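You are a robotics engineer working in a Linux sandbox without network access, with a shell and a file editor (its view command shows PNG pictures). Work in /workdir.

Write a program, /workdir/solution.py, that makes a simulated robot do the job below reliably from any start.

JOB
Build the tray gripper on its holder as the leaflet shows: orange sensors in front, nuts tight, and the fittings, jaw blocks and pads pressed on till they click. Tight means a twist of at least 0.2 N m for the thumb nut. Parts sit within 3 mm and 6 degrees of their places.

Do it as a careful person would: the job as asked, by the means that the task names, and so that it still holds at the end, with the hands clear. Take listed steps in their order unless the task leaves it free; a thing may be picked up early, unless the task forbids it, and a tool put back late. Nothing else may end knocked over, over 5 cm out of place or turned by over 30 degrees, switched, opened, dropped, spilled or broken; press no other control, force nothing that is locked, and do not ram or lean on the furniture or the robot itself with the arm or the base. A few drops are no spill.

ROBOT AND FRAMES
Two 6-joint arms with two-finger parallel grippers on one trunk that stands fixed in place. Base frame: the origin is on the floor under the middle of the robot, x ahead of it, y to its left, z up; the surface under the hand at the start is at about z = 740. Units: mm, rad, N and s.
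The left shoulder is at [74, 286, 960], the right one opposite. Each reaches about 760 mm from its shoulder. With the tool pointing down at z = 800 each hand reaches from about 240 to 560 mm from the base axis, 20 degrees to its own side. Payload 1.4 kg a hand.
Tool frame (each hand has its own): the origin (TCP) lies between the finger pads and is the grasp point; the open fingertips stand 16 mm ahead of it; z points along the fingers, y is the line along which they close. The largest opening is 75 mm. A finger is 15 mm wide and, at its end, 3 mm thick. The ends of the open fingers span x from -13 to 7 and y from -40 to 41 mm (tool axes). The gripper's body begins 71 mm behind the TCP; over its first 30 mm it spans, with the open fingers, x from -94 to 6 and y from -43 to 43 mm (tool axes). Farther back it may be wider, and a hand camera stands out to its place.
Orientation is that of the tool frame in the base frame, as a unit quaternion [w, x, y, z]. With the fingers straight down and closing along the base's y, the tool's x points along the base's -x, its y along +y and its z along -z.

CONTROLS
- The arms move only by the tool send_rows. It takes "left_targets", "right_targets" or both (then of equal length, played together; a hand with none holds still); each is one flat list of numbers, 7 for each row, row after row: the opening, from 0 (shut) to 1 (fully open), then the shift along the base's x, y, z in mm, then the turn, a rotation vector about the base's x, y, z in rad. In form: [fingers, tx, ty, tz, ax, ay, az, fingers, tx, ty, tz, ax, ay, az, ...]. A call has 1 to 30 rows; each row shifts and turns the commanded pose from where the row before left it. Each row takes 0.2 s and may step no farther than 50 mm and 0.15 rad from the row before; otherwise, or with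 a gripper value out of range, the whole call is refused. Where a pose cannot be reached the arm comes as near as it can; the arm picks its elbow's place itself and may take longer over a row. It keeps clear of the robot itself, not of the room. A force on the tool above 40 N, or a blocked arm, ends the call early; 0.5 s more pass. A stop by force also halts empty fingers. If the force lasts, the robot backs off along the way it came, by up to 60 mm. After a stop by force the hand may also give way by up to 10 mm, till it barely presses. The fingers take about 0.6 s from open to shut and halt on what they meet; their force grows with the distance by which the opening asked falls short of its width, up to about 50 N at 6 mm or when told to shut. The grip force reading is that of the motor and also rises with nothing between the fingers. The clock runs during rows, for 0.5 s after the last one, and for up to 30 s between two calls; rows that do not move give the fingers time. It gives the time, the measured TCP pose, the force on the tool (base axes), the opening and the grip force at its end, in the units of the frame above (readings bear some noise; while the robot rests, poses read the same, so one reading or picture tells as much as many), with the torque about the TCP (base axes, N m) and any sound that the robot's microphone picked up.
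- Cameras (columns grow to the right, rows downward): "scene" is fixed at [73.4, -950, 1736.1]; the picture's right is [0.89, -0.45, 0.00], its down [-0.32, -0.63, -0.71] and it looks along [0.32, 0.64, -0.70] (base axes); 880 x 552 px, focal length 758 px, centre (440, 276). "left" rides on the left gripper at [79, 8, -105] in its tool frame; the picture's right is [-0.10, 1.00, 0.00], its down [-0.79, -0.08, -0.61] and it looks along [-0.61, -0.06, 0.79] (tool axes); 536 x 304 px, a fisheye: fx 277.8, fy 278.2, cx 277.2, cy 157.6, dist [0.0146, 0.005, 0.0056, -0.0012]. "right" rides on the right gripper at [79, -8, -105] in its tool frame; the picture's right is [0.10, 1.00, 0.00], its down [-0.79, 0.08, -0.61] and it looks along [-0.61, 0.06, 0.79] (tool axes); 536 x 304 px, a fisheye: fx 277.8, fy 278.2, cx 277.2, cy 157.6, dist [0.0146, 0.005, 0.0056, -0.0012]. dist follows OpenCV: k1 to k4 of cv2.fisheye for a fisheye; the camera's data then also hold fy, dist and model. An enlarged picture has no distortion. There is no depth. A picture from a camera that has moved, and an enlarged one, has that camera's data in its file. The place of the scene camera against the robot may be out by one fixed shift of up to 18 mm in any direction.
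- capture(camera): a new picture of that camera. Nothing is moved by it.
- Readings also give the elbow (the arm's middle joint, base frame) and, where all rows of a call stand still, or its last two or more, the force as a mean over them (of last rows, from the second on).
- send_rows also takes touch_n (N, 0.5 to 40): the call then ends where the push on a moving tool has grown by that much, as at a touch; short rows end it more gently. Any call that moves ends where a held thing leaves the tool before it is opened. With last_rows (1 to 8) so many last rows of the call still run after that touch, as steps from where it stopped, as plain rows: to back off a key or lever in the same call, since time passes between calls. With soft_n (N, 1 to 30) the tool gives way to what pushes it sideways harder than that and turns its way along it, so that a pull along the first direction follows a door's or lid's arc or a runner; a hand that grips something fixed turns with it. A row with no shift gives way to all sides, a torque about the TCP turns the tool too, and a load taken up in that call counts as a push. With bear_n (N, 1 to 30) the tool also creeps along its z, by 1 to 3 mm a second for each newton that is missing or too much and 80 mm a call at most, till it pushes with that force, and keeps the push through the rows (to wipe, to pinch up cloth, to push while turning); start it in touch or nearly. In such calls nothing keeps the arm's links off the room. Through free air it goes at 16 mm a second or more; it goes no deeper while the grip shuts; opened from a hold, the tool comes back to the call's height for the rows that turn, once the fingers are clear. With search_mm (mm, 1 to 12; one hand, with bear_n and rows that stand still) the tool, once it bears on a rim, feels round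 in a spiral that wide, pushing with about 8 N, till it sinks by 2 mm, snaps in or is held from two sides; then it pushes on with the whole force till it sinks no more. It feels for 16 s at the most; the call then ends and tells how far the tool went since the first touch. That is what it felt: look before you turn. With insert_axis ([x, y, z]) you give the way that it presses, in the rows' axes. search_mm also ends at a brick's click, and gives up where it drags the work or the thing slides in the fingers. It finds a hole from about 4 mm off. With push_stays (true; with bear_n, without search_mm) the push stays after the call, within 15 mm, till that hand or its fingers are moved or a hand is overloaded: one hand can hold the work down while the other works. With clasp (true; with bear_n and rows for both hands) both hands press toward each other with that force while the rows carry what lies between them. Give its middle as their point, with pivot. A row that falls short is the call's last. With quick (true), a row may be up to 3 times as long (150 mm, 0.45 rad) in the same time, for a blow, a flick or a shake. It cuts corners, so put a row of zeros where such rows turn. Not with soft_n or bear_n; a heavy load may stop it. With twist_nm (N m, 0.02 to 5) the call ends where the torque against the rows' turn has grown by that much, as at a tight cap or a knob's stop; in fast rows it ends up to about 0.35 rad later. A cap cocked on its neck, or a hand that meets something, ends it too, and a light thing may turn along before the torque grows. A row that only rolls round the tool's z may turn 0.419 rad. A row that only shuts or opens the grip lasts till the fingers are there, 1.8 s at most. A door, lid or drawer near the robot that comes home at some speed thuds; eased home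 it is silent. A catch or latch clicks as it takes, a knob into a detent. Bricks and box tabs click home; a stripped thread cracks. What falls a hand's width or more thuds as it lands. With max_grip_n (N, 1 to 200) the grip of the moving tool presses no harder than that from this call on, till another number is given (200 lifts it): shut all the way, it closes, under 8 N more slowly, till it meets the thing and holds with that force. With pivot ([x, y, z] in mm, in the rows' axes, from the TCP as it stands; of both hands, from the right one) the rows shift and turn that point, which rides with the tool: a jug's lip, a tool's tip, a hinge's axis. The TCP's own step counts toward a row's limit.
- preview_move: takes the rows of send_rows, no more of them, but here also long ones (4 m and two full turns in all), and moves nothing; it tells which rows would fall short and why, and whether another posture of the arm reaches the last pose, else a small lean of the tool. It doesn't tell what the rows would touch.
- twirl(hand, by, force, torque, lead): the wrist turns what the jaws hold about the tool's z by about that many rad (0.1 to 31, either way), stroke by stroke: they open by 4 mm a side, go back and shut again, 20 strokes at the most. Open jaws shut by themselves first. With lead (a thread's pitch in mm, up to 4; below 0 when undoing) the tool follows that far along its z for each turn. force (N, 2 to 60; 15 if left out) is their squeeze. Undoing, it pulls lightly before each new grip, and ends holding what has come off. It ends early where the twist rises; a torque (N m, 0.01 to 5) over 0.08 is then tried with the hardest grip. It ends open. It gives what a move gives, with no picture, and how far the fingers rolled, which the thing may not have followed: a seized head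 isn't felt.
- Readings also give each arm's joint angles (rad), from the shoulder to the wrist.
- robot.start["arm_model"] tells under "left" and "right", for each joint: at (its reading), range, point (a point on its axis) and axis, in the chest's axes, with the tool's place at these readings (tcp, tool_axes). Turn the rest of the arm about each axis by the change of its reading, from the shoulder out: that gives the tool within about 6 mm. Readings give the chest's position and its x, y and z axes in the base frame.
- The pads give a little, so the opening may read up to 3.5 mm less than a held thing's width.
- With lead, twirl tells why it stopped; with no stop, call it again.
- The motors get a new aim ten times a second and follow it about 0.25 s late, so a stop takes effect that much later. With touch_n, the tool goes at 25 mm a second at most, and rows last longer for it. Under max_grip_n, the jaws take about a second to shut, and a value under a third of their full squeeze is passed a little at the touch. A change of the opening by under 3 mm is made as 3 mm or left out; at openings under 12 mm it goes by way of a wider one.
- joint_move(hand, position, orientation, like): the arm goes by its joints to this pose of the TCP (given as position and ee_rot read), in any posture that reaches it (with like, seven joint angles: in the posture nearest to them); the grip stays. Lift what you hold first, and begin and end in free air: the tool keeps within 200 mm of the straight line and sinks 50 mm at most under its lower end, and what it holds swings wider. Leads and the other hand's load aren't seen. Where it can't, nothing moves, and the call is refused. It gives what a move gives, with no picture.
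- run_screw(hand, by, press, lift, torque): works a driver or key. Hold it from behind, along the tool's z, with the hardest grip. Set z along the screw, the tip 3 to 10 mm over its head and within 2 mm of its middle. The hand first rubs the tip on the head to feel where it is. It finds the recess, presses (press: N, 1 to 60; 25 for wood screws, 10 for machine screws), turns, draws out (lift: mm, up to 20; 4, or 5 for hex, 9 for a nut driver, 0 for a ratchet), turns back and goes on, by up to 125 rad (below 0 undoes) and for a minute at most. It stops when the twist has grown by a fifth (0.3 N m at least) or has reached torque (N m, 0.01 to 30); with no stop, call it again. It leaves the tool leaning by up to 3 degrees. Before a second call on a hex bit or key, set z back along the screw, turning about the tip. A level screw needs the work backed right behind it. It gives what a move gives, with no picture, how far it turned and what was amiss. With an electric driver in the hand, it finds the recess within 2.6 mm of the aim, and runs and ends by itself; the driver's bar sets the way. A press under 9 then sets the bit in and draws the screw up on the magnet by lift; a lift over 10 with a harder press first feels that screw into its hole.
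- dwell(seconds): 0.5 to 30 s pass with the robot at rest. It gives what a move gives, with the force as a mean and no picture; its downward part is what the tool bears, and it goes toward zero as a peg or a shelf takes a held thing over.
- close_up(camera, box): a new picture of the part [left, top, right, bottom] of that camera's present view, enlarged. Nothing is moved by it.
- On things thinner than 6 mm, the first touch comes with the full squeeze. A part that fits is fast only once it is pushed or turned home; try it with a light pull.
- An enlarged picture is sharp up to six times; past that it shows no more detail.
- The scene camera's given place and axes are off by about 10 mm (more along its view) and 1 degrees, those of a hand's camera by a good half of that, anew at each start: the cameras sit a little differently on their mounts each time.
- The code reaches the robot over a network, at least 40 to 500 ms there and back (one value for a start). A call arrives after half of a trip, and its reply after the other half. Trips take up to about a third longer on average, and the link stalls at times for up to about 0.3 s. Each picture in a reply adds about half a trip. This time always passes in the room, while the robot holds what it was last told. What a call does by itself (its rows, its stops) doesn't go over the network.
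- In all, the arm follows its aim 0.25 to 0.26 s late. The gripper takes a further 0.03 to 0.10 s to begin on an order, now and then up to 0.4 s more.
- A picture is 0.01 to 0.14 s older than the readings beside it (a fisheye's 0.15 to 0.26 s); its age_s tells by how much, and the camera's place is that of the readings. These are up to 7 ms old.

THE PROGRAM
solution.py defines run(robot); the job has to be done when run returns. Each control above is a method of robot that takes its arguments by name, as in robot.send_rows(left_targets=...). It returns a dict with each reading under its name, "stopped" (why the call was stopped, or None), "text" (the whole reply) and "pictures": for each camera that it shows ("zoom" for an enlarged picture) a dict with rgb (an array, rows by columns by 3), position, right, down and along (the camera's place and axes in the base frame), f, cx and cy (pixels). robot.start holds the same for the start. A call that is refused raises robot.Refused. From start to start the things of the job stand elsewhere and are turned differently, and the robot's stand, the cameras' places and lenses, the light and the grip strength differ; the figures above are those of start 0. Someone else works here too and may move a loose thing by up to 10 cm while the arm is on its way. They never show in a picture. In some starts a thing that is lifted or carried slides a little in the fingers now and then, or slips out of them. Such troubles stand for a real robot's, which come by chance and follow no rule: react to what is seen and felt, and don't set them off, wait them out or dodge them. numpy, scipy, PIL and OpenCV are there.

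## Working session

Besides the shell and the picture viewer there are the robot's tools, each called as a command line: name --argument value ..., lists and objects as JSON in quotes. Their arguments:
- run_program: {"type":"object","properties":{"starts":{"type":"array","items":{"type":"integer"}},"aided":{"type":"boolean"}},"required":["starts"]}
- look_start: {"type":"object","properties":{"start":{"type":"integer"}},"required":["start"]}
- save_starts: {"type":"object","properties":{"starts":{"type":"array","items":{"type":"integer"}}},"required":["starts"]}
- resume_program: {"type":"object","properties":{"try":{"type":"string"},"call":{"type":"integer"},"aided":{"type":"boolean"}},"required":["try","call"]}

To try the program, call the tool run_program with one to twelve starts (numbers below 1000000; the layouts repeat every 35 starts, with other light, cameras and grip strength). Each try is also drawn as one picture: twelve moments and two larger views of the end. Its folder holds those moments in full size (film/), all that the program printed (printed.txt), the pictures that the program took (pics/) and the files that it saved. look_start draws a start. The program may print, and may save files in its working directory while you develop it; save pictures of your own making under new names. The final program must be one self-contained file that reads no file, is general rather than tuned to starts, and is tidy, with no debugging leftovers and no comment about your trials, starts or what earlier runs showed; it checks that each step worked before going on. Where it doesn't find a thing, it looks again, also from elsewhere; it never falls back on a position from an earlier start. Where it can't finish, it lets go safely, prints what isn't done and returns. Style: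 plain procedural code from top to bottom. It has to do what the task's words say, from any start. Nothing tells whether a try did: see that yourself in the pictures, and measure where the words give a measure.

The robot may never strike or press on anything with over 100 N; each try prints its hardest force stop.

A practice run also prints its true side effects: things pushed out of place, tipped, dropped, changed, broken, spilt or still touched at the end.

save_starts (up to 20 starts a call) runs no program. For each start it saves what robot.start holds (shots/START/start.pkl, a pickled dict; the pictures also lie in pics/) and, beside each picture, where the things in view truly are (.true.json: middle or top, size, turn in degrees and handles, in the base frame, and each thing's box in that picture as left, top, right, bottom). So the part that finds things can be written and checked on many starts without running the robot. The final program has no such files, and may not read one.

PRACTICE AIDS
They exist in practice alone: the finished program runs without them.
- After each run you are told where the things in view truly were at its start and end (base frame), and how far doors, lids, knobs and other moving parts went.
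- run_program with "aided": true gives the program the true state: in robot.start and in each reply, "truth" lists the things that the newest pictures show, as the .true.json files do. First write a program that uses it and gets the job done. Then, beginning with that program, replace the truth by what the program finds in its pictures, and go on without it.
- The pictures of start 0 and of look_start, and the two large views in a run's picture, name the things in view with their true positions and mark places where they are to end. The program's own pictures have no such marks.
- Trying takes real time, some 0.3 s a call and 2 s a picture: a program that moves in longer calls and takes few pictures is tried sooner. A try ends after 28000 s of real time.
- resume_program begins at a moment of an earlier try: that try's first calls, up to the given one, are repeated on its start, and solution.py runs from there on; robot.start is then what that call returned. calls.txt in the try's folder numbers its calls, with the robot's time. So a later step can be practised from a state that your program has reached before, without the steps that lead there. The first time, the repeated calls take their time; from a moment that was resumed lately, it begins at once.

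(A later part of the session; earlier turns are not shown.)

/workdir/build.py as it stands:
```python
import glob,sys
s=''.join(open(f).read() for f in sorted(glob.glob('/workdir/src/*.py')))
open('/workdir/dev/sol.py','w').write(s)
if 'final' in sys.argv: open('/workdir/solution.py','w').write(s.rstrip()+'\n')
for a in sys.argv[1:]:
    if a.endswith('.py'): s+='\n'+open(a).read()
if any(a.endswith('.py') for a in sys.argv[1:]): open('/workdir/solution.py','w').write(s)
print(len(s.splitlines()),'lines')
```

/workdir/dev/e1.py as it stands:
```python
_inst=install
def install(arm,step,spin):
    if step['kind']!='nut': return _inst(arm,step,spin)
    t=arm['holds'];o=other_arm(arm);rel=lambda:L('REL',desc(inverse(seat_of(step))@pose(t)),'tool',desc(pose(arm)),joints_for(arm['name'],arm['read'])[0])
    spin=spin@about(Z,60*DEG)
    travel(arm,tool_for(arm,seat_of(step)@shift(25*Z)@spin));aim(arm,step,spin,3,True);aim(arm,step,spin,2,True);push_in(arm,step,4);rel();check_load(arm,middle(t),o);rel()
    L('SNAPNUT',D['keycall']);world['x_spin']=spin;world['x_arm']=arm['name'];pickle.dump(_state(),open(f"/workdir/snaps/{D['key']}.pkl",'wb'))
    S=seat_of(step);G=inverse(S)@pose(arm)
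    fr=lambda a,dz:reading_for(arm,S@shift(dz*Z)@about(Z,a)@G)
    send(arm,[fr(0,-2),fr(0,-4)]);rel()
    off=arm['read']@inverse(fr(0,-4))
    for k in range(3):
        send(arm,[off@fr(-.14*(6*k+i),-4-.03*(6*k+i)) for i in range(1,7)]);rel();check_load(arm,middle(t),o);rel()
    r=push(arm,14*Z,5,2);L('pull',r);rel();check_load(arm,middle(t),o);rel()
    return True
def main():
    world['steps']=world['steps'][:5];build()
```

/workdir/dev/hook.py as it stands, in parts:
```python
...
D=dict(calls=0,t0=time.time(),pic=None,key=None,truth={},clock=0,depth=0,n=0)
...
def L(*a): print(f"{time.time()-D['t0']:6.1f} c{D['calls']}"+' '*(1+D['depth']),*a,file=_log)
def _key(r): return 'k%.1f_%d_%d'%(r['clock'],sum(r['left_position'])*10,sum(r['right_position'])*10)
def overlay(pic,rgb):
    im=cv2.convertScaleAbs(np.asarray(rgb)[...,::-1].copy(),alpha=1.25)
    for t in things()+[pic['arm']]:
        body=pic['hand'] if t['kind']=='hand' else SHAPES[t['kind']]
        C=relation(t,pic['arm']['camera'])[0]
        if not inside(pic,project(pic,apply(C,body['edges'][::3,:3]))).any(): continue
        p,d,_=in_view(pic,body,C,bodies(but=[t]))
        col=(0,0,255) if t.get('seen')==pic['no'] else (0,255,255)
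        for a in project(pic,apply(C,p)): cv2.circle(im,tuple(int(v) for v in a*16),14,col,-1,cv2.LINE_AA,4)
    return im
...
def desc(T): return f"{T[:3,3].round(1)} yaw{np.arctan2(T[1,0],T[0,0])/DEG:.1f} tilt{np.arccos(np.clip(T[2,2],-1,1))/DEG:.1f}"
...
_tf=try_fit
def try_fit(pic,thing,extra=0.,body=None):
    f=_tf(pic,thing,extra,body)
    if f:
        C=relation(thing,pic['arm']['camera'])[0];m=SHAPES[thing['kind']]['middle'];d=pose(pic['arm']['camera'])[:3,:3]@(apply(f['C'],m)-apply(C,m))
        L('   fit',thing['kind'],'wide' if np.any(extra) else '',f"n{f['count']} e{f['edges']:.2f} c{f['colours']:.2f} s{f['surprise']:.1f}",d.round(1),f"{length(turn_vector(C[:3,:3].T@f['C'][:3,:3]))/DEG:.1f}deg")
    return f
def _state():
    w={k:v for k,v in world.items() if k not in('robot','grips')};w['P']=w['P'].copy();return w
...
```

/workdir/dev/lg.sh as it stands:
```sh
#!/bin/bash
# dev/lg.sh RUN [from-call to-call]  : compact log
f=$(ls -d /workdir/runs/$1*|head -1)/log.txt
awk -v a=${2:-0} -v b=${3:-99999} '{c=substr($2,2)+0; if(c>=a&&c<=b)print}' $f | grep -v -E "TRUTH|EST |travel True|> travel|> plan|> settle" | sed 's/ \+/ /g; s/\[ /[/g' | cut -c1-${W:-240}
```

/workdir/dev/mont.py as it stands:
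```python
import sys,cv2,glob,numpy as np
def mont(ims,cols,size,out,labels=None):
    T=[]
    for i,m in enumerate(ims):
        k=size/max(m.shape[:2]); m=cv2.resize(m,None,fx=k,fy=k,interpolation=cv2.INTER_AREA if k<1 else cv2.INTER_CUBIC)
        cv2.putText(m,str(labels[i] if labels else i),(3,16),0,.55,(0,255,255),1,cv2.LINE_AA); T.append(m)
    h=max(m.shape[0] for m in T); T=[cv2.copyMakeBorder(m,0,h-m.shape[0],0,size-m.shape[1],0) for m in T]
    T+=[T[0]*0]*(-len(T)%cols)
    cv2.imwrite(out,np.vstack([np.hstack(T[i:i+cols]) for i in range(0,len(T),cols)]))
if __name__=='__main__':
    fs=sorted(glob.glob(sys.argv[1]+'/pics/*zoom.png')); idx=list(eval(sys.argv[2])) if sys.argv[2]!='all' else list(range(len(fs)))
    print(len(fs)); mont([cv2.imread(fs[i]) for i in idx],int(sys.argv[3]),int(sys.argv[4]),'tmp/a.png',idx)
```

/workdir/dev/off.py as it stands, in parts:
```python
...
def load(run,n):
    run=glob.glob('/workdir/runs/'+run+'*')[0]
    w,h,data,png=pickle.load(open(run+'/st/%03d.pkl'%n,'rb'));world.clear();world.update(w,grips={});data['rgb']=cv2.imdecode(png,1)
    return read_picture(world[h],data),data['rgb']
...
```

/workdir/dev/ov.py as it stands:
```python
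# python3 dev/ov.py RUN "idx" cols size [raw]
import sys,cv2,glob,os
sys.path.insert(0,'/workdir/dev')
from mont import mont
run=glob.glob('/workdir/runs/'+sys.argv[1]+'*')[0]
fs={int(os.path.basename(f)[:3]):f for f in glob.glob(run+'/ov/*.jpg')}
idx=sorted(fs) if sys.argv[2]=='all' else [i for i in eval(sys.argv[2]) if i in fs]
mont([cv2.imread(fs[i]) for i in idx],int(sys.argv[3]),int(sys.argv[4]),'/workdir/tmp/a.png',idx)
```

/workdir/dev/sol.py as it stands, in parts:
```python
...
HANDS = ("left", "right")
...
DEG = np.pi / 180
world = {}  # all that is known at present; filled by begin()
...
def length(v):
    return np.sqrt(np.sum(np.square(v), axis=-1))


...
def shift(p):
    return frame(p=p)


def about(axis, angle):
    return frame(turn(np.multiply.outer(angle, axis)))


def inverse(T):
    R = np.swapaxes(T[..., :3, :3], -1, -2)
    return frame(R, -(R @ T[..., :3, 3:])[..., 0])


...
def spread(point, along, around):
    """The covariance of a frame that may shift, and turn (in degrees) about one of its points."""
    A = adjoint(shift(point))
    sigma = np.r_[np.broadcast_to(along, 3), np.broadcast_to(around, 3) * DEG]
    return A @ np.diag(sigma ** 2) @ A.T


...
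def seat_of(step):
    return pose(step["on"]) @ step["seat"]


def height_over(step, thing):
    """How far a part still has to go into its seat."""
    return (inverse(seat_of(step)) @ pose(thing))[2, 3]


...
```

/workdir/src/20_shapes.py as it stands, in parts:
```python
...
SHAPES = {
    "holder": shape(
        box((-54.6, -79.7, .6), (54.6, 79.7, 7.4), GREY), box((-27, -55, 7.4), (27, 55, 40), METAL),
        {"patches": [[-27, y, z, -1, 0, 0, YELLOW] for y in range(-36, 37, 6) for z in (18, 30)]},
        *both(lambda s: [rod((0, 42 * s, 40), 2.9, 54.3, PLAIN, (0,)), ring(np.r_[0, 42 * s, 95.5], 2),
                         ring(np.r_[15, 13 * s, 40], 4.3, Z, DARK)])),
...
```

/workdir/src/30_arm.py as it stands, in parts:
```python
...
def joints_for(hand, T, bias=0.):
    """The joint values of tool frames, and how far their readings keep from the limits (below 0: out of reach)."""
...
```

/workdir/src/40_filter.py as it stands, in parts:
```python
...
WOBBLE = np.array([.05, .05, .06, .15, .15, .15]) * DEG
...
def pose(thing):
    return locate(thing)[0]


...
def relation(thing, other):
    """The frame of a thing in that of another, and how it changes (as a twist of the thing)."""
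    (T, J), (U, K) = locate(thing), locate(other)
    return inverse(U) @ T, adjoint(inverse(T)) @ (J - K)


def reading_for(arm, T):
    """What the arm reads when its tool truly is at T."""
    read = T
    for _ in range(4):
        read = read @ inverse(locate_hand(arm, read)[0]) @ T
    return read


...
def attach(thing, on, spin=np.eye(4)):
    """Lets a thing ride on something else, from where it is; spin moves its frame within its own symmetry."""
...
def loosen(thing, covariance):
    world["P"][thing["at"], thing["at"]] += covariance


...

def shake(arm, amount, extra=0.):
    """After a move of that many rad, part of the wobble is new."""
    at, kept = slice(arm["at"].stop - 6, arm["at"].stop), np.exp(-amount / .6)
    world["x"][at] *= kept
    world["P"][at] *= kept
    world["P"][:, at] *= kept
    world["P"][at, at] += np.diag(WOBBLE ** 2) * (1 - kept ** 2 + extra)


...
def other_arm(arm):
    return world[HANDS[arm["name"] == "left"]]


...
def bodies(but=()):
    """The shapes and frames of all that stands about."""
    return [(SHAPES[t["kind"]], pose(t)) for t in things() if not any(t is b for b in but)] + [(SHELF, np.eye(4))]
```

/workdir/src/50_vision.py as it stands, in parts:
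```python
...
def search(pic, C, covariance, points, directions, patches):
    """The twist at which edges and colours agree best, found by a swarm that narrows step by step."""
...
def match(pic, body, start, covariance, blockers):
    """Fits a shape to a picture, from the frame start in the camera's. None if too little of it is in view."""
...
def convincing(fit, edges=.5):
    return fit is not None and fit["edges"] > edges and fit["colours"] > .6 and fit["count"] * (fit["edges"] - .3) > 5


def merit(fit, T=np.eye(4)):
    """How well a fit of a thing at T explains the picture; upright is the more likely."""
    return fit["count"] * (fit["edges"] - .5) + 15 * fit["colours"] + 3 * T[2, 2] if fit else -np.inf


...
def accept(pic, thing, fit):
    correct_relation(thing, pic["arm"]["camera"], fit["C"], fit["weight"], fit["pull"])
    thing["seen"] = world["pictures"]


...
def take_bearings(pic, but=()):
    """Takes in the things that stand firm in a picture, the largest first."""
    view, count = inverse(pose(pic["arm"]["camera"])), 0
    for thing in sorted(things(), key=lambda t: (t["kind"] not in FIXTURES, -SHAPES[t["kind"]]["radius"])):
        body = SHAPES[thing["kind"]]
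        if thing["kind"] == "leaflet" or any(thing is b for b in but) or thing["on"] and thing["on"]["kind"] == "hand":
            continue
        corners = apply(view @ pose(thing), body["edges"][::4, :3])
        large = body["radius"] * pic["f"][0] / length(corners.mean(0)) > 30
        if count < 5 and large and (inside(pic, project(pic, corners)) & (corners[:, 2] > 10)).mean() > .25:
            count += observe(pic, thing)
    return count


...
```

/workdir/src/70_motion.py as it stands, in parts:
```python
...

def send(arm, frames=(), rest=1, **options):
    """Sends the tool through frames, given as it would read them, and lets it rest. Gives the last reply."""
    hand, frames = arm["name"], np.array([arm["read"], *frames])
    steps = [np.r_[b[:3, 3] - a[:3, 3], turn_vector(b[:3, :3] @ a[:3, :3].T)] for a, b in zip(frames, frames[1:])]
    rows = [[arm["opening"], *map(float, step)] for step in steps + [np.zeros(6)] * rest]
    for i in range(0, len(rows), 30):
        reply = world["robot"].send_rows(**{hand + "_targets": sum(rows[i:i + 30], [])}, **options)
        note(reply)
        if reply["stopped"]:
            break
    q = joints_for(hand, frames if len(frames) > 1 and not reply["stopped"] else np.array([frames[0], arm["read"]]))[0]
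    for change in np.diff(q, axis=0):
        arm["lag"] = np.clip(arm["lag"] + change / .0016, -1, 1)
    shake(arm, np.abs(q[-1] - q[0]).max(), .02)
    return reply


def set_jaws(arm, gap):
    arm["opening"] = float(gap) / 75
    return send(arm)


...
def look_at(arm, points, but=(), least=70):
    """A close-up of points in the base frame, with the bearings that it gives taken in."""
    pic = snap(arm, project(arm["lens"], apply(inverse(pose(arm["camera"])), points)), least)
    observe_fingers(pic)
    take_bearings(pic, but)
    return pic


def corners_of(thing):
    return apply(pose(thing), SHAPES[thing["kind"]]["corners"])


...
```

resume_program --try "010_start0" --call 128

```text
start 0: the program crashed; ended at 208 s after 0 calls; force stops 0; side effects: none; picture: runs/011_start0/film.png
truly, at the start (base frame, mm): adapter plate middle [550.0, 69.0, 745.0], turned 164.0 degrees; gripper head middle [370.0, 222.0, 760.0], turned 110.0 degrees; dowel pin middle [256.0, -340.0, 755.0], turned 124.0 degrees; finger plate middle [490.0, -243.0, 799.0], turned -90.0 degrees; lock pin middle [435.0, -374.0, 764.0], turned 90.0 degrees; tray sensor middle [301.0, -354.0, 768.0], turned -90.0 degrees; rubber buffer middle [252.0, -224.0, 757.0], turned -43.0 degrees; dowel pin middle [384.0, -195.0, 755.0], turned 56.0 degrees; finger plate middle [490.0, -287.0, 799.0], turned -90.0 degrees; lock pin middle [435.0, -426.0, 764.0], turned 90.0 degrees; tray sensor middle [349.0, -354.0, 768.0], turned -90.0 degrees; rubber buffer middle [527.0, -151.0, 756.0], turned -81.0 degrees; thumb nut middle [318.0, -47.0, 747.0], turned -47.0 degrees; air fitting middle [301.0, -306.0, 763.0], turned -90.0 degrees; jaw block middle [586.0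, 166.0, 756.0], turned -90.0 degrees; finger pad middle [567.0, -321.0, 749.0], turned 140.0 degrees
truly, at the end (base frame, mm): adapter plate middle [430.0, -49.0, 785.0], turned -90.0 degrees; gripper head middle [430.0, -49.0, 810.0], turned -90.0 degrees; finger plate middle [490.0, -243.0, 799.0], turned -90.0 degrees; lock pin middle [435.0, -374.0, 764.0], turned 90.0 degrees; tray sensor middle [301.0, -354.0, 768.0], turned -90.0 degrees; rubber buffer middle [252.0, -224.0, 757.0], turned -43.0 degrees; finger plate middle [490.0, -287.0, 799.0], turned -90.0 degrees; lock pin middle [435.0, -426.0, 764.0], turned 90.0 degrees; tray sensor middle [349.0, -354.0, 768.0], turned -90.0 degrees; rubber buffer middle [527.0, -151.0, 756.0], turned -81.0 degrees; air fitting middle [301.0, -306.0, 763.0], turned -90.0 degrees; jaw block middle [586.0, 166.0, 756.0], turned -90.0 degrees; finger pad middle [567.0, -321.0, 749.0], turned 140.0 degrees; thumb nut middle [368.0, -158.0, 747.0], turned 107.0 degrees; air fitting middle [349.0, -306.0, 763.0], turned -90.0 degrees; jaw block middle [509.0, 245.0, 756.0], turned -61.0 degrees
Traceback (most recent call last):
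  File "solution.py", line 1809, in run
    world.clear();world.update(pickle.load(open(f"/workdir/snaps/{_key(robot.start)}.pkl",'rb')),robot=rob,grips={});note(robot.start);D['key']=_key(robot.start);D['keycall']=0
                                           ~~~~^^^^^^^^^^^^^^^^^^^^^^^^^^^^^^^^^^^^^^^^^^^^^^^^
FileNotFoundError: [Errno 2] No such file or directory: '/workdir/snaps/k207.6_12452_7148.pkl'

Traceback (most recent call last):
  File "solution.py", line 1813, in run
    flush();report();print('real %.0f s, clock %.0f, calls %d, pics %d'%(time.time()-D['t0'],D['clock'],D['calls'],D['n']))
            ~~~~~~^^
  File "solution.py", line 1798, in report
    for t in things():
             ~~~~~~^^
  File "solution.py", line 590, in things
    return [t for t in world["things"] if t["known"] and (not kinds or t["kind"] in kinds)]
                       ~~~~~^^^^^^^^^^
KeyError: 'things'
```

```bash
cd /workdir && ls -t snaps | head; python3 - <<'E'
s=open('dev/hook.py').read()
s=s.replace('''pickle.load(open(f"/workdir/snaps/{_key(robot.start)}.pkl",'rb'))''','_nearest(robot.start)')
s=s.replace("def overlay(pic,rgb):",'''def _nearest(r):
    import glob
    fs=sorted(glob.glob('/workdir/snaps/k*.pkl'),key=os.path.getmtime)[::-1];best=None
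    for f in fs:
        c,a,b=map(float,os.path.basename(f)[1:-4].split('_'))
        if abs(a-sum(r['left_position'])*10)<60 and abs(b-sum(r['right_position'])*10)<60:
            w=pickle.load(open(f,'rb'));d=sum(length(w[h]['read'][:3,3]-r[h+'_position']) for h in HANDS)+abs(c-r['clock'])/100
            if best is None or d<best[0]: best=(d,f,w)
    L('RESUME',best[:2]);return best[2]
def overlay(pic,rgb):''')
open('dev/hook.py','w').write(s)
E
python3 build.py dev/hook.py dev/e1.py
```

```text
k248.4_16624_11936.pkl
k220.3_12470_7145.pkl
k145.4_12426_7155.pkl
k80.8_16604_12435.pkl
k199.2_12891_7160.pkl
k144.0_12792_7161.pkl
k52.0_16603_12147.pkl
k26.1_16603_12810.pkl
k121.0_16615_12402.pkl
k73.6_16614_12259.pkl
1840 lines
```

resume_program --try "010_start0" --call 128

```text
start 0: the program ran to its end; ended at 246 s after 27 calls; force stops 0; side effects: grip nut is still touched; picture: runs/012_start0/film.png
truly, at the start (base frame, mm): adapter plate middle [550.0, 69.0, 745.0], turned 164.0 degrees; gripper head middle [370.0, 222.0, 760.0], turned 110.0 degrees; dowel pin middle [256.0, -340.0, 755.0], turned 124.0 degrees; finger plate middle [490.0, -243.0, 799.0], turned -90.0 degrees; lock pin middle [435.0, -374.0, 764.0], turned 90.0 degrees; tray sensor middle [301.0, -354.0, 768.0], turned -90.0 degrees; rubber buffer middle [252.0, -224.0, 757.0], turned -43.0 degrees; dowel pin middle [384.0, -195.0, 755.0], turned 56.0 degrees; finger plate middle [490.0, -287.0, 799.0], turned -90.0 degrees; lock pin middle [435.0, -426.0, 764.0], turned 90.0 degrees; tray sensor middle [349.0, -354.0, 768.0], turned -90.0 degrees; rubber buffer middle [527.0, -151.0, 756.0], turned -81.0 degrees; thumb nut middle [318.0, -47.0, 747.0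], turned -47.0 degrees; air fitting middle [301.0, -306.0, 763.0], turned -90.0 degrees; jaw block middle [586.0, 166.0, 756.0], turned -90.0 degrees; finger pad middle [567.0, -321.0, 749.0], turned 140.0 degrees
truly, at the end (base frame, mm): adapter plate middle [430.0, -49.0, 785.0], turned -90.0 degrees; gripper head middle [430.0, -49.0, 810.0], turned -90.0 degrees; finger plate middle [490.0, -243.0, 799.0], turned -90.0 degrees; lock pin middle [435.0, -374.0, 764.0], turned 90.0 degrees; tray sensor middle [301.0, -354.0, 768.0], turned -90.0 degrees; rubber buffer middle [252.0, -224.0, 757.0], turned -43.0 degrees; finger plate middle [490.0, -287.0, 799.0], turned -90.0 degrees; lock pin middle [435.0, -426.0, 764.0], turned 90.0 degrees; tray sensor middle [349.0, -354.0, 768.0], turned -90.0 degrees; rubber buffer middle [527.0, -151.0, 756.0], turned -81.0 degrees; thumb nut middle [430.0, -92.0, 835.0], turned -168.0 degrees; air fitting middle [301.0, -306.0, 763.0], turned -90.0 degrees; jaw block middle [586.0, 166.0, 756.0], turned -90.0 degrees; finger pad middle [567.0, -321.0, 749.0], turned 140.0 degrees; thumb nut middle [368.0, -158.0, 747.0], turned 107.0 degrees; air fitting middle [349.0, -306.0, 763.0], turned -90.0 degrees
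missing []
real 63 s, clock 245, calls 27, pics 11
```

```bash
cd /workdir && W=230 dev/lg.sh 012; python3 dev/ov.py 012 all 4 400
```

```text
 0.9 c0 RESUME (np.float64(2.140300575476524), '/workdir/snaps/k220.3_12470_7145.pkl')
 0.9 c0 > survey
 0.9 c0 < survey None 
 0.9 c0 SNAP call 0
 0.9 c0 > fit_part nut
 1.0 c0 < plan leg [324. -50. 748.] cost2.4 right w25.1 finalTrue [435.9 -95.8 822. ] yaw29.3 tilt0.0
 1.1 c0 < plan leg [373. -161. 747.] cost2.9 right w25.1 finalTrue [435.9 -95.8 822. ] yaw119.3 tilt0.0
 1.1 c0 > take nut leg
 3.6 c1 send_ l n16 o62 [-145.1 430.4 159.6] -> t211.7 [288.0, 395.4, 1010.1] F [0.0, 0.9, 0.1] T [0.03, -0.02, 0.0] gap 62.0 0.1 
 6.2 c2 send_ r n18 o35 [101.1 422.9 -174.2] -> t216.0 [316.5, -56.0, 803.9] F [-0.3, -0.4, -0.5] T [-0.01, 0.02, -0.01] gap 34.4 0.1 
 7.8 c3 PIC 1 r zoom f981
 7.9 c3 fit nut n94 e0.95 c1.00 s9.2 [0.6 2.6 1.4] 0.9deg
 9.5 c4 send_ r n6 o35 [3. 9.2 -38.9] -> t218.5 [318.9, -47.2, 765.8] F [-1.1, -0.8, 0.4] T [0.0, -0.01, 0.01] gap 34.4 0.1 
 11.2 c5 PIC 2 r zoom f998
 11.2 c5 fit nut n94 e0.93 c1.00 s27.5 [-1.5 1.1 0.9] 0.3deg
 11.2 c5 fit nut wide n94 e0.94 c1.00 s0.8 [-1.5 1.1 1. ] 0.3deg
 12.2 c6 send_ r n2 o35 [-0.2 1.6 -2.7] -> t220.1 [318.3, -45.6, 763.0] F [-0.3, 0.1, -0.2] T [0.0, 0.02, -0.04] gap 34.4 0.0 
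 13.3 c7 send_ r n1 o0 [0. 0. 0.] -> t221.3 [318.9, -45.2, 763.5] F [-0.1, -0.3, 0.9] T [-0.03, 0.02, 0.02] gap 23.2 50.1 
 14.9 c8 send_ r n3 o0 [-0.1 -0.1 29.9] -> t222.6 [318.6, -45.4, 791.3] F [-0.2, -0.5, -1.9] T [0.01, -0.02, 0.01] gap 23.2 50.0 
 14.9 c8 < take True 
 18.6 c9 send_ r n10 o0 [113.4 -45.2 79.2] -> t225.4 [432.9, -90.1, 872.8] F [0.5, 1.1, 0.2] T [0.0, -0.02, -0.05] gap 23.2 50.0 
 20.3 c10 PIC 3 r zoom f990
 20.4 c10 fit holder n69 e0.91 c1.00 s11.1 [-2.1 1.3 1. ] 0.4deg
 20.4 c10 fit head n69 e0.68 c1.00 s8.5 [-0.5 0.8 -0.4] 0.3deg
 20.4 c10 fit nut n64 e0.70 c1.00 s1.3 [-0.2 -0.3 -0. ] 0.5deg
 20.4 c10 fit nut wide n64 e0.70 c1.00 s0.4 [-0.2 -0.3 -0. ] 0.6deg
 22.7 c11 PIC 4 l zoom f1068
 22.8 c11 fit holder n146 e0.44 c0.67 s24.1 [-3.5 6.3 -11.9] 1.2deg
 22.8 c11 fit stand n41 e0.59 c1.00 s31.2 [-2.1 8.8 -18. ] 1.4deg
 22.8 c11 fit block n73 e0.95 c0.85 s30.5 [-3.5 8. -21. ] 1.3deg
 22.8 c11 fit head n267 e0.53 c0.80 s22.4 [-3.1 5.2 -11.6] 1.0deg
 22.9 c11 fit plate n54 e0.59 c1.00 s2.2 [0.9 0.3 -0. ] 0.1deg
 22.9 c11 fit plate n45 e0.67 c1.00 s0.3 [0.3 0. -0.1] 0.1deg
 22.9 c11 fit adapter n29 e0.93 c0.92 s5.0 [-0.1 0.3 -0.7] 0.6deg
 22.9 c11 fit pad n47 e0.74 c1.00 s7.0 [0.1 1. -1.6] 0.3deg
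 23.0 c11 fit nut n65 e0.89 c0.71 s0.5 [-0. -0.2 -0.4] 0.4deg
 25.3 c12 send_ r n2 o0 [-1.4 -0.7 -10.8] -> t227.8 [431.1, -91.0, 861.6] F [0.9, -0.8, -0.5] T [-0.04, 0.02, -0.01] gap 23.2 49.5 
 27.0 c13 send_ r n2 o0 [-0.4 0.4 0.1] -> t228.9 [431.1, -90.0, 861.4] F [0.5, -0.5, -0.2] T [0.01, -0.02, 0.02] gap 23.2 50.1 
 28.7 c14 PIC 5 r zoom f998
 28.7 c14 fit holder n38 e0.97 c1.00 s4.0 [0.7 -0.4 0.5] 0.1deg
 28.7 c14 fit head n83 e0.77 c1.00 s2.9 [-0.1 0.2 -0.5] 0.2deg
 28.8 c14 fit nut n64 e0.70 c1.00 s0.1 [-0. -0.1 0.1] 0.2deg
 28.8 c14 fit nut wide n64 e0.72 c1.00 s0.1 [-0. -0.1 0.2] 0.2deg
 30.8 c15 PIC 6 l zoom f1056
 30.9 c15 fit holder n170 e0.82 c0.82 s1.3 [0.1 -0.5 -0.5] 0.1deg
 30.9 c15 fit stand n30 e0.47 c0.92 s0.4 [-0.1 0.1 -0.1] 0.1deg
 30.9 c15 fit block n83 e0.92 c0.90 s17.0 [0.1 0.5 -1.9] 0.4deg
 30.9 c15 fit head n271 e0.79 c1.00 s2.4 [0.5 -1.4 -0.7] 0.2deg
 30.9 c15 fit plate n38 e0.63 c1.00 s0.5 [0.2 -0. -0.1] 0.1deg
 31.0 c15 fit plate n38 e0.84 c1.00 s0.2 [0.1 -0. -0. ] 0.1deg
 31.0 c15 fit nut n64 e0.89 c0.94 s0.3 [0. -0.1 -0.2] 0.1deg
 33.1 c16 send_ r n2 o0 [0.1 0.3 -0.4] -> t231.4 [430.3, -89.7, 860.6] F [-0.5, -0.3, -0.9] T [-0.01, 0.01, -0.01] gap 23.2 49.8 
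 33.1 c16 > push_in right nut 4
 36.3 c17 send_ r n9 o0 [-0. 0. -24.2] {'touch_n': 4} -> t233.2 [431.1, -89.6, 851.3] F [0.9, -0.3, -0.3] T [0.03, 0.0, -0.03] gap 23.2 50.7 row 6: TOUCH 
 36.3 c17 < push_in 6.13 [0.5 0.3 6.1] yaw89.9 tilt0.2
 36.3 c17 REL [0.5 0.3 6.1] yaw89.9 tilt0.2 tool [435.9 -97.1 850.7] yaw-90.8 tilt171.6 [0.56 0.69 1.16 0.98 0.11 -1.02]
 37.9 c18 PIC 7 l zoom f1045
 38.0 c18 fit holder n167 e0.86 c0.79 s0.8 [0.3 -0.3 -0.3] 0.1deg
 38.0 c18 fit stand n30 e0.47 c0.92 s0.9 [0.2 -0.1 0.1] 0.0deg
 38.0 c18 fit block n83 e0.90 c0.90 s6.2 [0.4 0.1 -0.9] 0.1deg
 38.0 c18 fit head n259 e0.78 c1.00 s1.6 [0.5 -0.6 -0.5] 0.1deg
 38.1 c18 fit plate n27 e0.70 c1.00 s1.6 [0.3 0. -0. ] 0.2deg
 38.1 c18 fit plate n37 e0.81 c1.00 s1.8 [0.4 0.1 -0.2] 0.2deg
 38.1 c18 fit nut n62 e0.97 c0.94 s0.4 [-0.1 -0.2 -0.2] 0.2deg
 38.1 c18 REL [0.4 0.2 6.1] yaw89.9 tilt0.2 tool [435.8 -97.3 850.6] yaw-90.8 tilt171.6 [0.56 0.69 1.16 0.98 0.11 -1.02]
 38.1 c18 SNAPNUT 17
 40.6 c19 send_ r n3 o0 [0. 0. -4.] -> t235.2 [430.9, -89.6, 850.5] F [-0.2, -0.3, 6.9] T [0.05, 0.03, -0.01] gap 23.2 49.3 
 40.6 c19 REL [0.1 0.2 5.3] yaw89.8 tilt0.3 tool [435.6 -97.3 849.8] yaw-90.9 tilt171.6 [0.56 0.69 1.16 0.98 0.11 -1.02]
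 43.7 c20 send_ r n7 o0 [-0.2 -0.1 -0.3] -> t237.4 [431.6, -90.6, 850.1] F [-1.3, -0.6, 5.4] T [0.16, -0.12, 0.02] gap 23.2 50.0 
 43.7 c20 REL [0.3 0.3 5.3] yaw42.1 tilt0.3 tool [435.4 -97. 849.8] yaw-138.6 tilt171.7 [0.53 0.71 1.13 0.92 0.01 -0.21]
 45.4 c21 PIC 8 l zoom f1045
 45.5 c21 fit holder n167 e0.85 c0.80 s1.0 [0.4 -0.6 -0.5] 0.1deg
 45.5 c21 fit stand n30 e0.40 c1.00 s1.3 [0.3 -0.1 0.1] 0.1deg
 45.5 c21 fit block n82 e0.94 c0.90 s3.7 [0.3 0.1 -0.6] 0.1deg
 45.5 c21 fit head n259 e0.85 c1.00 s1.9 [0.5 -0.4 -0.4] 0.1deg
 45.5 c21 fit plate n34 e0.68 c1.00 s2.3 [0.4 0.1 -0. ] 0.1deg
 45.5 c21 fit plate n42 e0.83 c1.00 s1.7 [0.3 0. -0.2] 0.2deg
 45.6 c21 fit nut n47 e0.81 c0.83 s1.6 [0.4 -0.3 0.6] 0.8deg
 45.6 c21 fit nut wide n45 e0.87 c0.80 s0.2 [0.3 -0. 0.7] 1.4deg
 45.6 c21 REL [0.6 0.2 5.9] yaw42.1 tilt0.2 tool [435.7 -97.2 850.2] yaw-138.6 tilt171.7 [0.53 0.71 1.13 0.92 0.01 -0.21]
 49.6 c22 send_ r n7 o0 [-1. -0.4 -1.1] -> t240.2 [431.3, -91.3, 849.5] F [0.9, 0.0, 7.1] T [-0.03, -0.04, 0.02] gap 22.8 50.0 
 49.6 c22 REL [0.5 -0.2 5.2] yaw-6.2 tilt0.2 tool [435.4 -97.4 849.5] yaw173.0 tilt171.4 [0.5 0.7 1.15 0.94 -0.11 0.59]
 51.3 c23 PIC 9 l zoom f1045
 51.4 c23 fit holder n166 e0.83 c0.80 s0.5 [0.3 -0.6 -0.4] 0.1deg
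 51.4 c23 fit stand n30 e0.43 c1.00 s1.2 [0.3 -0. 0.1] 0.1deg
 51.4 c23 fit block n82 e0.93 c0.90 s2.3 [0.2 0. -0.5] 0.1deg
 51.4 c23 fit head n259 e0.84 c1.00 s1.2 [0.4 -0.4 -0.3] 0.1deg
 51.4 c23 fit plate n30 e0.80 c1.00 s1.5 [0.3 0.1 0. ] 0.1deg
 51.5 c23 fit plate n41 e0.85 c1.00 s0.8 [0.2 0. -0.1] 0.1deg
 51.5 c23 fit nut n50 e0.96 c1.00 s0.7 [0.3 -0. 0.5] 0.1deg
 51.5 c23 REL [0.8 -0.2 5.6] yaw-6.3 tilt0.1 tool [435.7 -97.5 849.8] yaw173.0 tilt171.3 [0.5 0.7 1.15 0.94 -0.11 0.59]
 55.7 c24 send_ r n7 o0 [-1.4 0.2 -0.8] -> t243.0 [430.0, -91.0, 848.7] F [0.3, -1.6, 7.5] T [-0.01, -0.15, 0.01] gap 23.2 49.6 
 55.7 c24 REL [-0.5 0.2 5. ] yaw-54.6 tilt0.3 tool [434.5 -96.8 849.1] yaw124.6 tilt171.5 [0.48 0.67 1.19 1.02 -0.17 1.42]
 57.6 c25 PIC 10 l zoom f1045
 57.6 c25 fit holder n166 e0.85 c0.80 s0.4 [0.3 -0.5 -0.3] 0.1deg
 57.6 c25 fit stand n30 e0.43 c1.00 s1.4 [0.3 -0.1 0.1] 0.1deg
 57.6 c25 fit block n82 e0.94 c0.89 s1.8 [0.2 0. -0.4] 0.0deg
 57.7 c25 fit head n257 e0.83 c1.00 s1.0 [0.3 -0.3 -0.3] 0.1deg
 57.7 c25 fit plate n41 e0.73 c1.00 s1.4 [0.3 0.1 -0.1] 0.1deg
 57.7 c25 fit plate n41 e0.78 c1.00 s0.8 [0.2 0.1 -0.1] 0.1deg
 57.7 c25 fit nut n75 e0.96 c0.92 s2.4 [1. -0.1 0.7] 0.1deg
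 57.7 c25 REL [0.4 0.3 5.7] yaw-54.7 tilt0.5 tool [435.2 -96.7 849.6] yaw124.5 tilt171.4 [0.48 0.67 1.19 1.02 -0.17 1.42]
 60.8 c26 send_ r n8 o0 [0. 0. 14.] {'touch_n': 5} -> t245.3 [429.8, -91.3, 849.7] F [-1.2, -1.3, -1.6] T [0.03, -0.01, 0.07] gap 23.2 50.3 row 5: TOUCH 
 60.8 c26 pull True
 60.8 c26 REL [0.2 -0. 6.7] yaw-54.8 tilt0.5 tool [435. -97. 850.6] yaw124.4 tilt171.4 [0.48 0.67 1.19 1.02 -0.17 1.42]
 63.0 c27 PIC 11 l zoom f1045
 63.0 c27 fit holder n167 e0.83 c0.80 s0.2 [0.1 -0.3 -0.2] 0.0deg
 63.1 c27 fit stand n30 e0.40 c1.00 s1.6 [0.3 -0.1 0.1] 0.1deg
 63.1 c27 fit block n81 e0.94 c0.90 s1.0 [0.1 -0. -0.3] 0.1deg
 63.1 c27 fit head n257 e0.84 c1.00 s0.4 [0.2 -0.3 -0.2] 0.1deg
 63.1 c27 fit plate n41 e0.78 c1.00 s0.5 [0.1 0. -0.1] 0.0deg
 63.1 c27 fit plate n40 e0.80 c1.00 s0.4 [0.1 0. -0.1] 0.1deg
 63.2 c27 fit nut n74 e0.97 c0.92 s5.7 [0.3 0.2 -0.9] 0.1deg
 63.2 c27 REL [0.2 0.2 6.2] yaw-54.8 tilt0.5 tool [435.2 -96.9 850.4] yaw124.4 tilt171.4 [0.48 0.67 1.19 1.02 -0.17 1.42]
 63.2 c27 < fit_part True 
 63.3 c27 missing []
```

View /workdir/tmp/a.png

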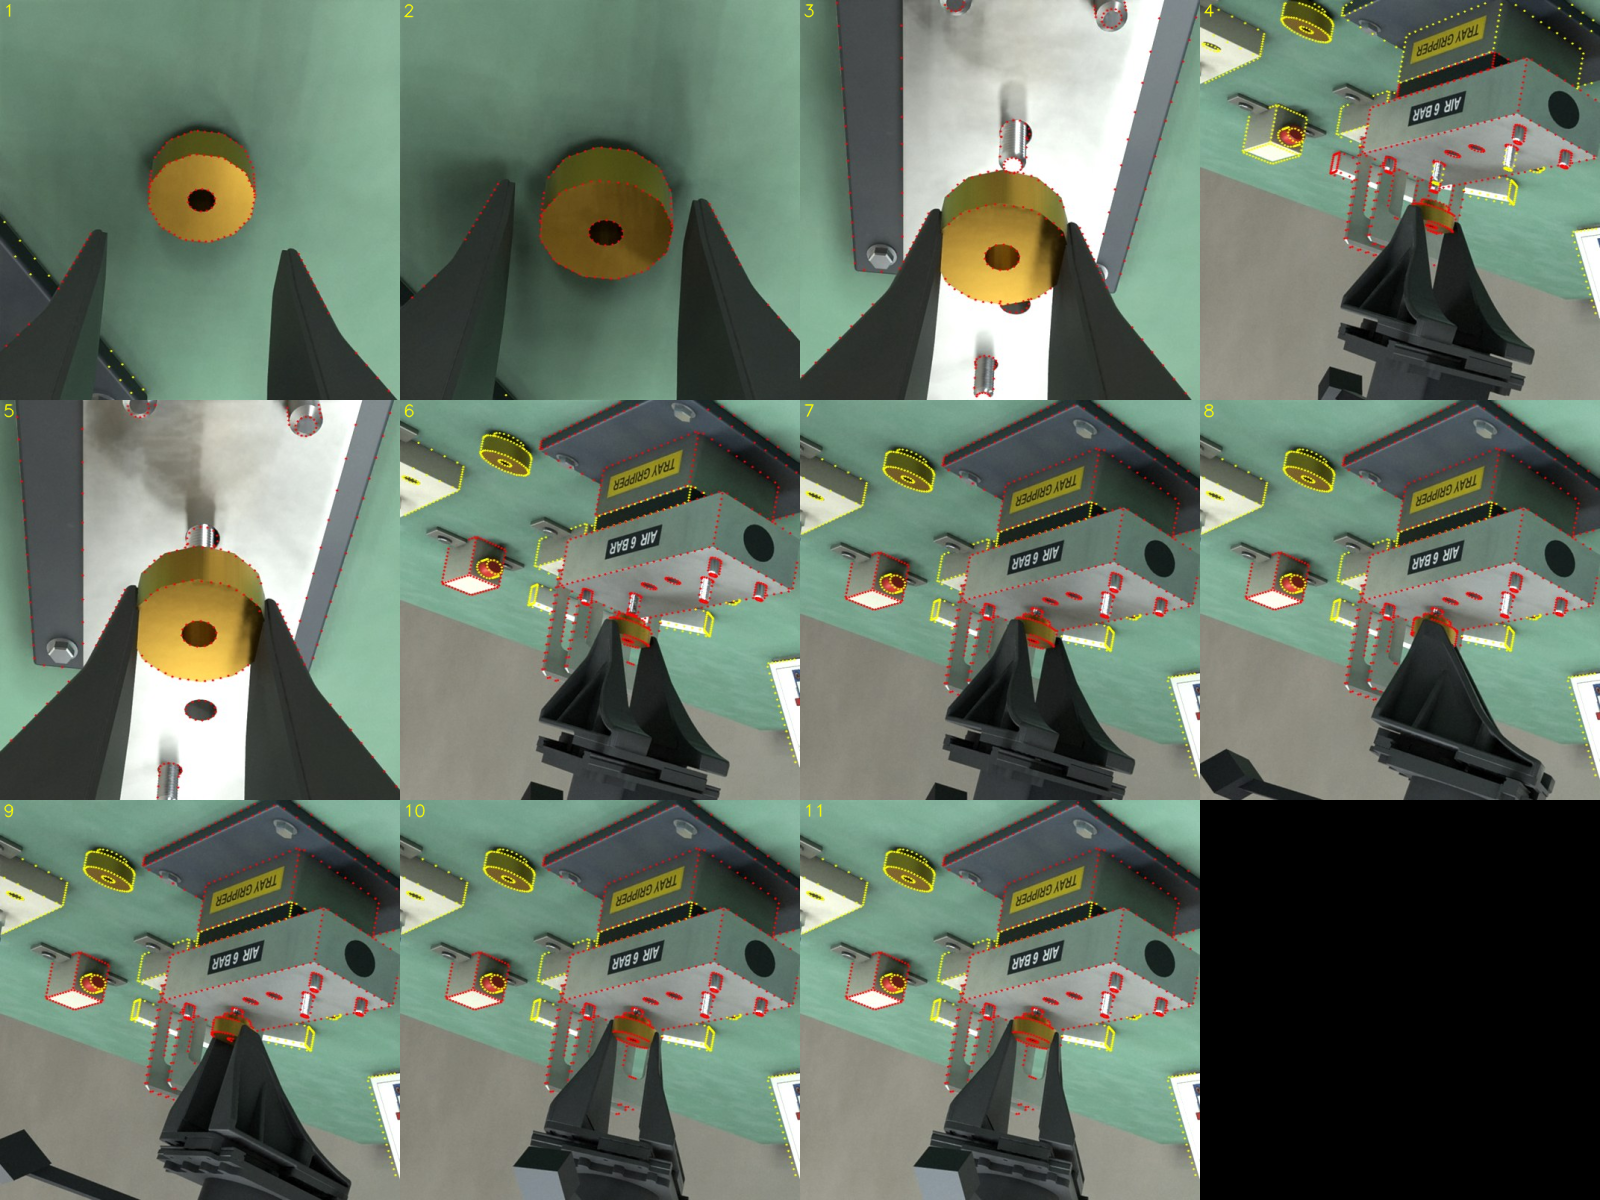

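```bash
cd /workdir && cat > dev/ed.py <<'E'
def sub(f,a,b):
    f='/workdir/src/'+f if '/' not in f else f
    s=open(f).read();assert s.count(a)==1,(f,s.count(a),a);open(f,'w').write(s.replace(a,b))
def func(f,name,new):
    "replace a top-level function"
    import re
    f='/workdir/src/'+f if '/' not in f else f
    s=open(f).read();m=re.search(r'^def '+name+r'\(.*?(?=^\S|\Z)',s,re.S|re.M);assert m,name
    m=re.search(r'^def '+name+r'\([^\n]*\n(?:(?:[ \t][^\n]*)?\n)*',s,re.M)
    open(f,'w').write(s[:m.start()]+(new.strip('\n')+'\n\n\n' if new.strip() else '')+s[m.end():])
E
python3 - <<'E'
import sys;sys.path.insert(0,'dev')
from ed import *
func('50_vision.py','try_fit','''
def try_fit(pic, thing, at=slice(0), doubt=np.zeros((0, 0))):
    """Fits a thing where it is thought to be; doubt is a further covariance of the errors at."""
    C, H = relation(thing, pic["arm"]["camera"])
    return match(pic, SHAPES[thing["kind"]], C, H @ world["P"] @ H.T + H[:, at] @ doubt @ H[:, at].T, bodies(but=[thing]))
''')
func('50_vision.py','observe','''
def observe(pic, thing, doubt=None, at=None):
    """Takes in what a picture shows of a thing. With doubt, also if its place (or the errors at) changed by that covariance."""
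    fit, at = try_fit(pic, thing), at or thing["at"]
    doubted = False
    if doubt is not None and not (convincing(fit, .85) and fit["surprise"] < 14):
        other = try_fit(pic, thing, at, doubt)
        if convincing(other):
            gain = (merit(other) - merit(fit)) / (2 + .04 * other["count"])
            doubted = gain > 1 or gain > -1 and not (convincing(fit) and fit["surprise"] < 14)
        fit = other if doubted else fit
    if not convincing(fit) or fit["surprise"] > 30:
        return False
    if doubted:
        world["P"][at, at] += doubt
    accept(pic, thing, fit)
    return True
''')
sub('50_vision.py','''            count += observe(pic, thing)
''','''            count += observe(pic, thing, None if count else np.diag(16 * WOBBLE ** 2), wobble_of(pic["arm"]))
''')
sub('40_filter.py','''def shake(arm, amount, extra=0.):''','''def wobble_of(arm):
    return slice(arm["at"].stop - 6, arm["at"].stop)


def shake(arm, amount, extra=0.):''')
sub('40_filter.py','slice(arm["at"].stop - 6, arm["at"].stop), np.exp','wobble_of(arm), np.exp')
sub('70_motion.py','''def send(arm, frames=(), rest=1, **options):
    """Sends the tool through frames, given as it would read them, and lets it rest. Gives the last reply."""''','''def send(arm, frames=(), rest=1, shut=(), **options):
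    """Sends the tool through frames, given as it would read them, with the fingers shut in those rows. Gives the last reply."""''')
sub('70_motion.py','''    rows = [[arm["opening"], *map(float, step)] for step in steps + [np.zeros(6)] * rest]''','''    rows = [[arm["opening"] * (i not in shut), *map(float, step)] for i, step in enumerate(steps + [np.zeros(6)] * rest)]''')
s=open('dev/hook.py').read()
s=s.replace("def try_fit(pic,thing,extra=0.,body=None):\n    f=_tf(pic,thing,extra,body)","def try_fit(pic,thing,*extra):\n    f=_tf(pic,thing,*extra)").replace("'wide' if np.any(extra) else ''","('wide' if extra[0]==thing['at'] else 'wobble') if extra else ''")
open('dev/hook.py','w').write(s)
E
cat > dev/e1.py <<'E'
def main():
    step=world['steps'][4];arm=world[world['x_arm']];t=arm['holds'];o=other_arm(arm)
    rel=lambda:L('REL',desc(inverse(seat_of(step))@pose(t)),'tool',desc(pose(arm)),joints_for(arm['name'],arm['read'])[0])
    S=seat_of(step);G=inverse(S)@pose(arm);h=height_over(step,t);G=shift(-h*Z)@G
    fr=lambda a,z:reading_for(arm,S@shift(z*Z)@about(Z,a)@G)
    arm['holds']=None;attach(t,step['on']);set_jaws(arm,34)
    def look():
        loosen(t,spread(np.zeros(3),(.2,.2,1),(.3,.3,15)));pic=look_at(o,corners_of(t),[t],45);observe(pic,t);pic=look_at(arm,corners_of(t),[t]);observe(pic,t);rel();return height_over(step,t)
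    A=np.linspace(0,-150*DEG,8)
    for k in range(30):
        if h<1.3: break
        press=2.5*(k==0)
        fs=[arm['read']]+[fr(a,h-press) for a in A[1:]];fs+=[fs[-1]]*2;n=len(fs)-1
        h-=.4;fs+=[fr(a,h) for a in A[::-1][1:]]
        send(arm,fs,1,range(n),quick=True)
        if k%3==2: h=look()
    look()
    L('SNAPNUT',D['keycall']);pickle.dump(_state(),open(f"/workdir/snaps/{D['key']}.pkl",'wb'))
    A=np.linspace(0,-150*DEG,20)
    for k in range(8):
        set_jaws(arm,0)
        r=send(arm,[fr(a,h) for a in A[1:]],twist_nm=.3);rel()
        if r['stopped']:
            for tw in (.3,.5,.8,1.5):
                send(arm,[shift(S[:3,3])@about(Z,-.03*i)@shift(-S[:3,3])@arm['read'] for i in range(1,14)],twist_nm=tw);rel()
            break
        set_jaws(arm,34);h=max(0,h-.4);send(arm,[fr(a,h) for a in A[::-1][1::3]],quick=True)
    set_jaws(arm,34);look()
E
python3 build.py dev/hook.py dev/e1.py
```

```text
1860 lines
```

resume_program --try "012_start0" --call 145

```text
start 0: the program ran to its end; ended at 339 s after 40 calls; force stops 0; side effects: none; picture: runs/013_start0/film.png
truly, at the start (base frame, mm): adapter plate middle [550.0, 69.0, 745.0], turned 164.0 degrees; gripper head middle [370.0, 222.0, 760.0], turned 110.0 degrees; dowel pin middle [256.0, -340.0, 755.0], turned 124.0 degrees; finger plate middle [490.0, -243.0, 799.0], turned -90.0 degrees; lock pin middle [435.0, -374.0, 764.0], turned 90.0 degrees; tray sensor middle [301.0, -354.0, 768.0], turned -90.0 degrees; rubber buffer middle [252.0, -224.0, 757.0], turned -43.0 degrees; dowel pin middle [384.0, -195.0, 755.0], turned 56.0 degrees; finger plate middle [490.0, -287.0, 799.0], turned -90.0 degrees; lock pin middle [435.0, -426.0, 764.0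], turned 90.0 degrees; tray sensor middle [349.0, -354.0, 768.0], turned -90.0 degrees; rubber buffer middle [527.0, -151.0, 756.0], turned -81.0 degrees; thumb nut middle [318.0, -47.0, 747.0], turned -47.0 degrees; air fitting middle [301.0, -306.0, 763.0], turned -90.0 degrees; jaw block middle [586.0, 166.0, 756.0], turned -90.0 degrees; finger pad middle [567.0, -321.0, 749.0], turned 140.0 degrees
truly, at the end (base frame, mm): adapter plate middle [430.0, -49.0, 785.0], turned -90.0 degrees; gripper head middle [430.0, -49.0, 810.0], turned -90.0 degrees; finger plate middle [490.0, -243.0, 799.0], turned -90.0 degrees; lock pin middle [435.0, -374.0, 764.0], turned 90.0 degrees; tray sensor middle [301.0, -354.0, 768.0], turned -90.0 degrees; rubber buffer middle [252.0, -224.0, 757.0], turned -43.0 degrees; finger plate middle [490.0, -287.0, 799.0], turned -90.0 degrees; lock pin middle [435.0, -426.0, 764.0], turned 90.0 degrees; tray sensor middle [349.0, -354.0, 768.0], turned -90.0 degrees; rubber buffer middle [527.0, -151.0, 756.0], turned -81.0 degrees; thumb nut middle [430.0, -92.0, 829.0], turned -66.0 degrees; air fitting middle [301.0, -306.0, 763.0], turned -90.0 degrees; jaw block middle [586.0, 166.0, 756.0], turned -90.0 degrees; finger pad middle [567.0, -321.0, 749.0], turned 140.0 degrees; thumb nut middle [368.0, -158.0, 747.0], turned 107.0 degrees; air fitting middle [349.0, -306.0, 763.0], turned -90.0 degrees
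missing []
real 169 s, clock 338, calls 40, pics 12
```

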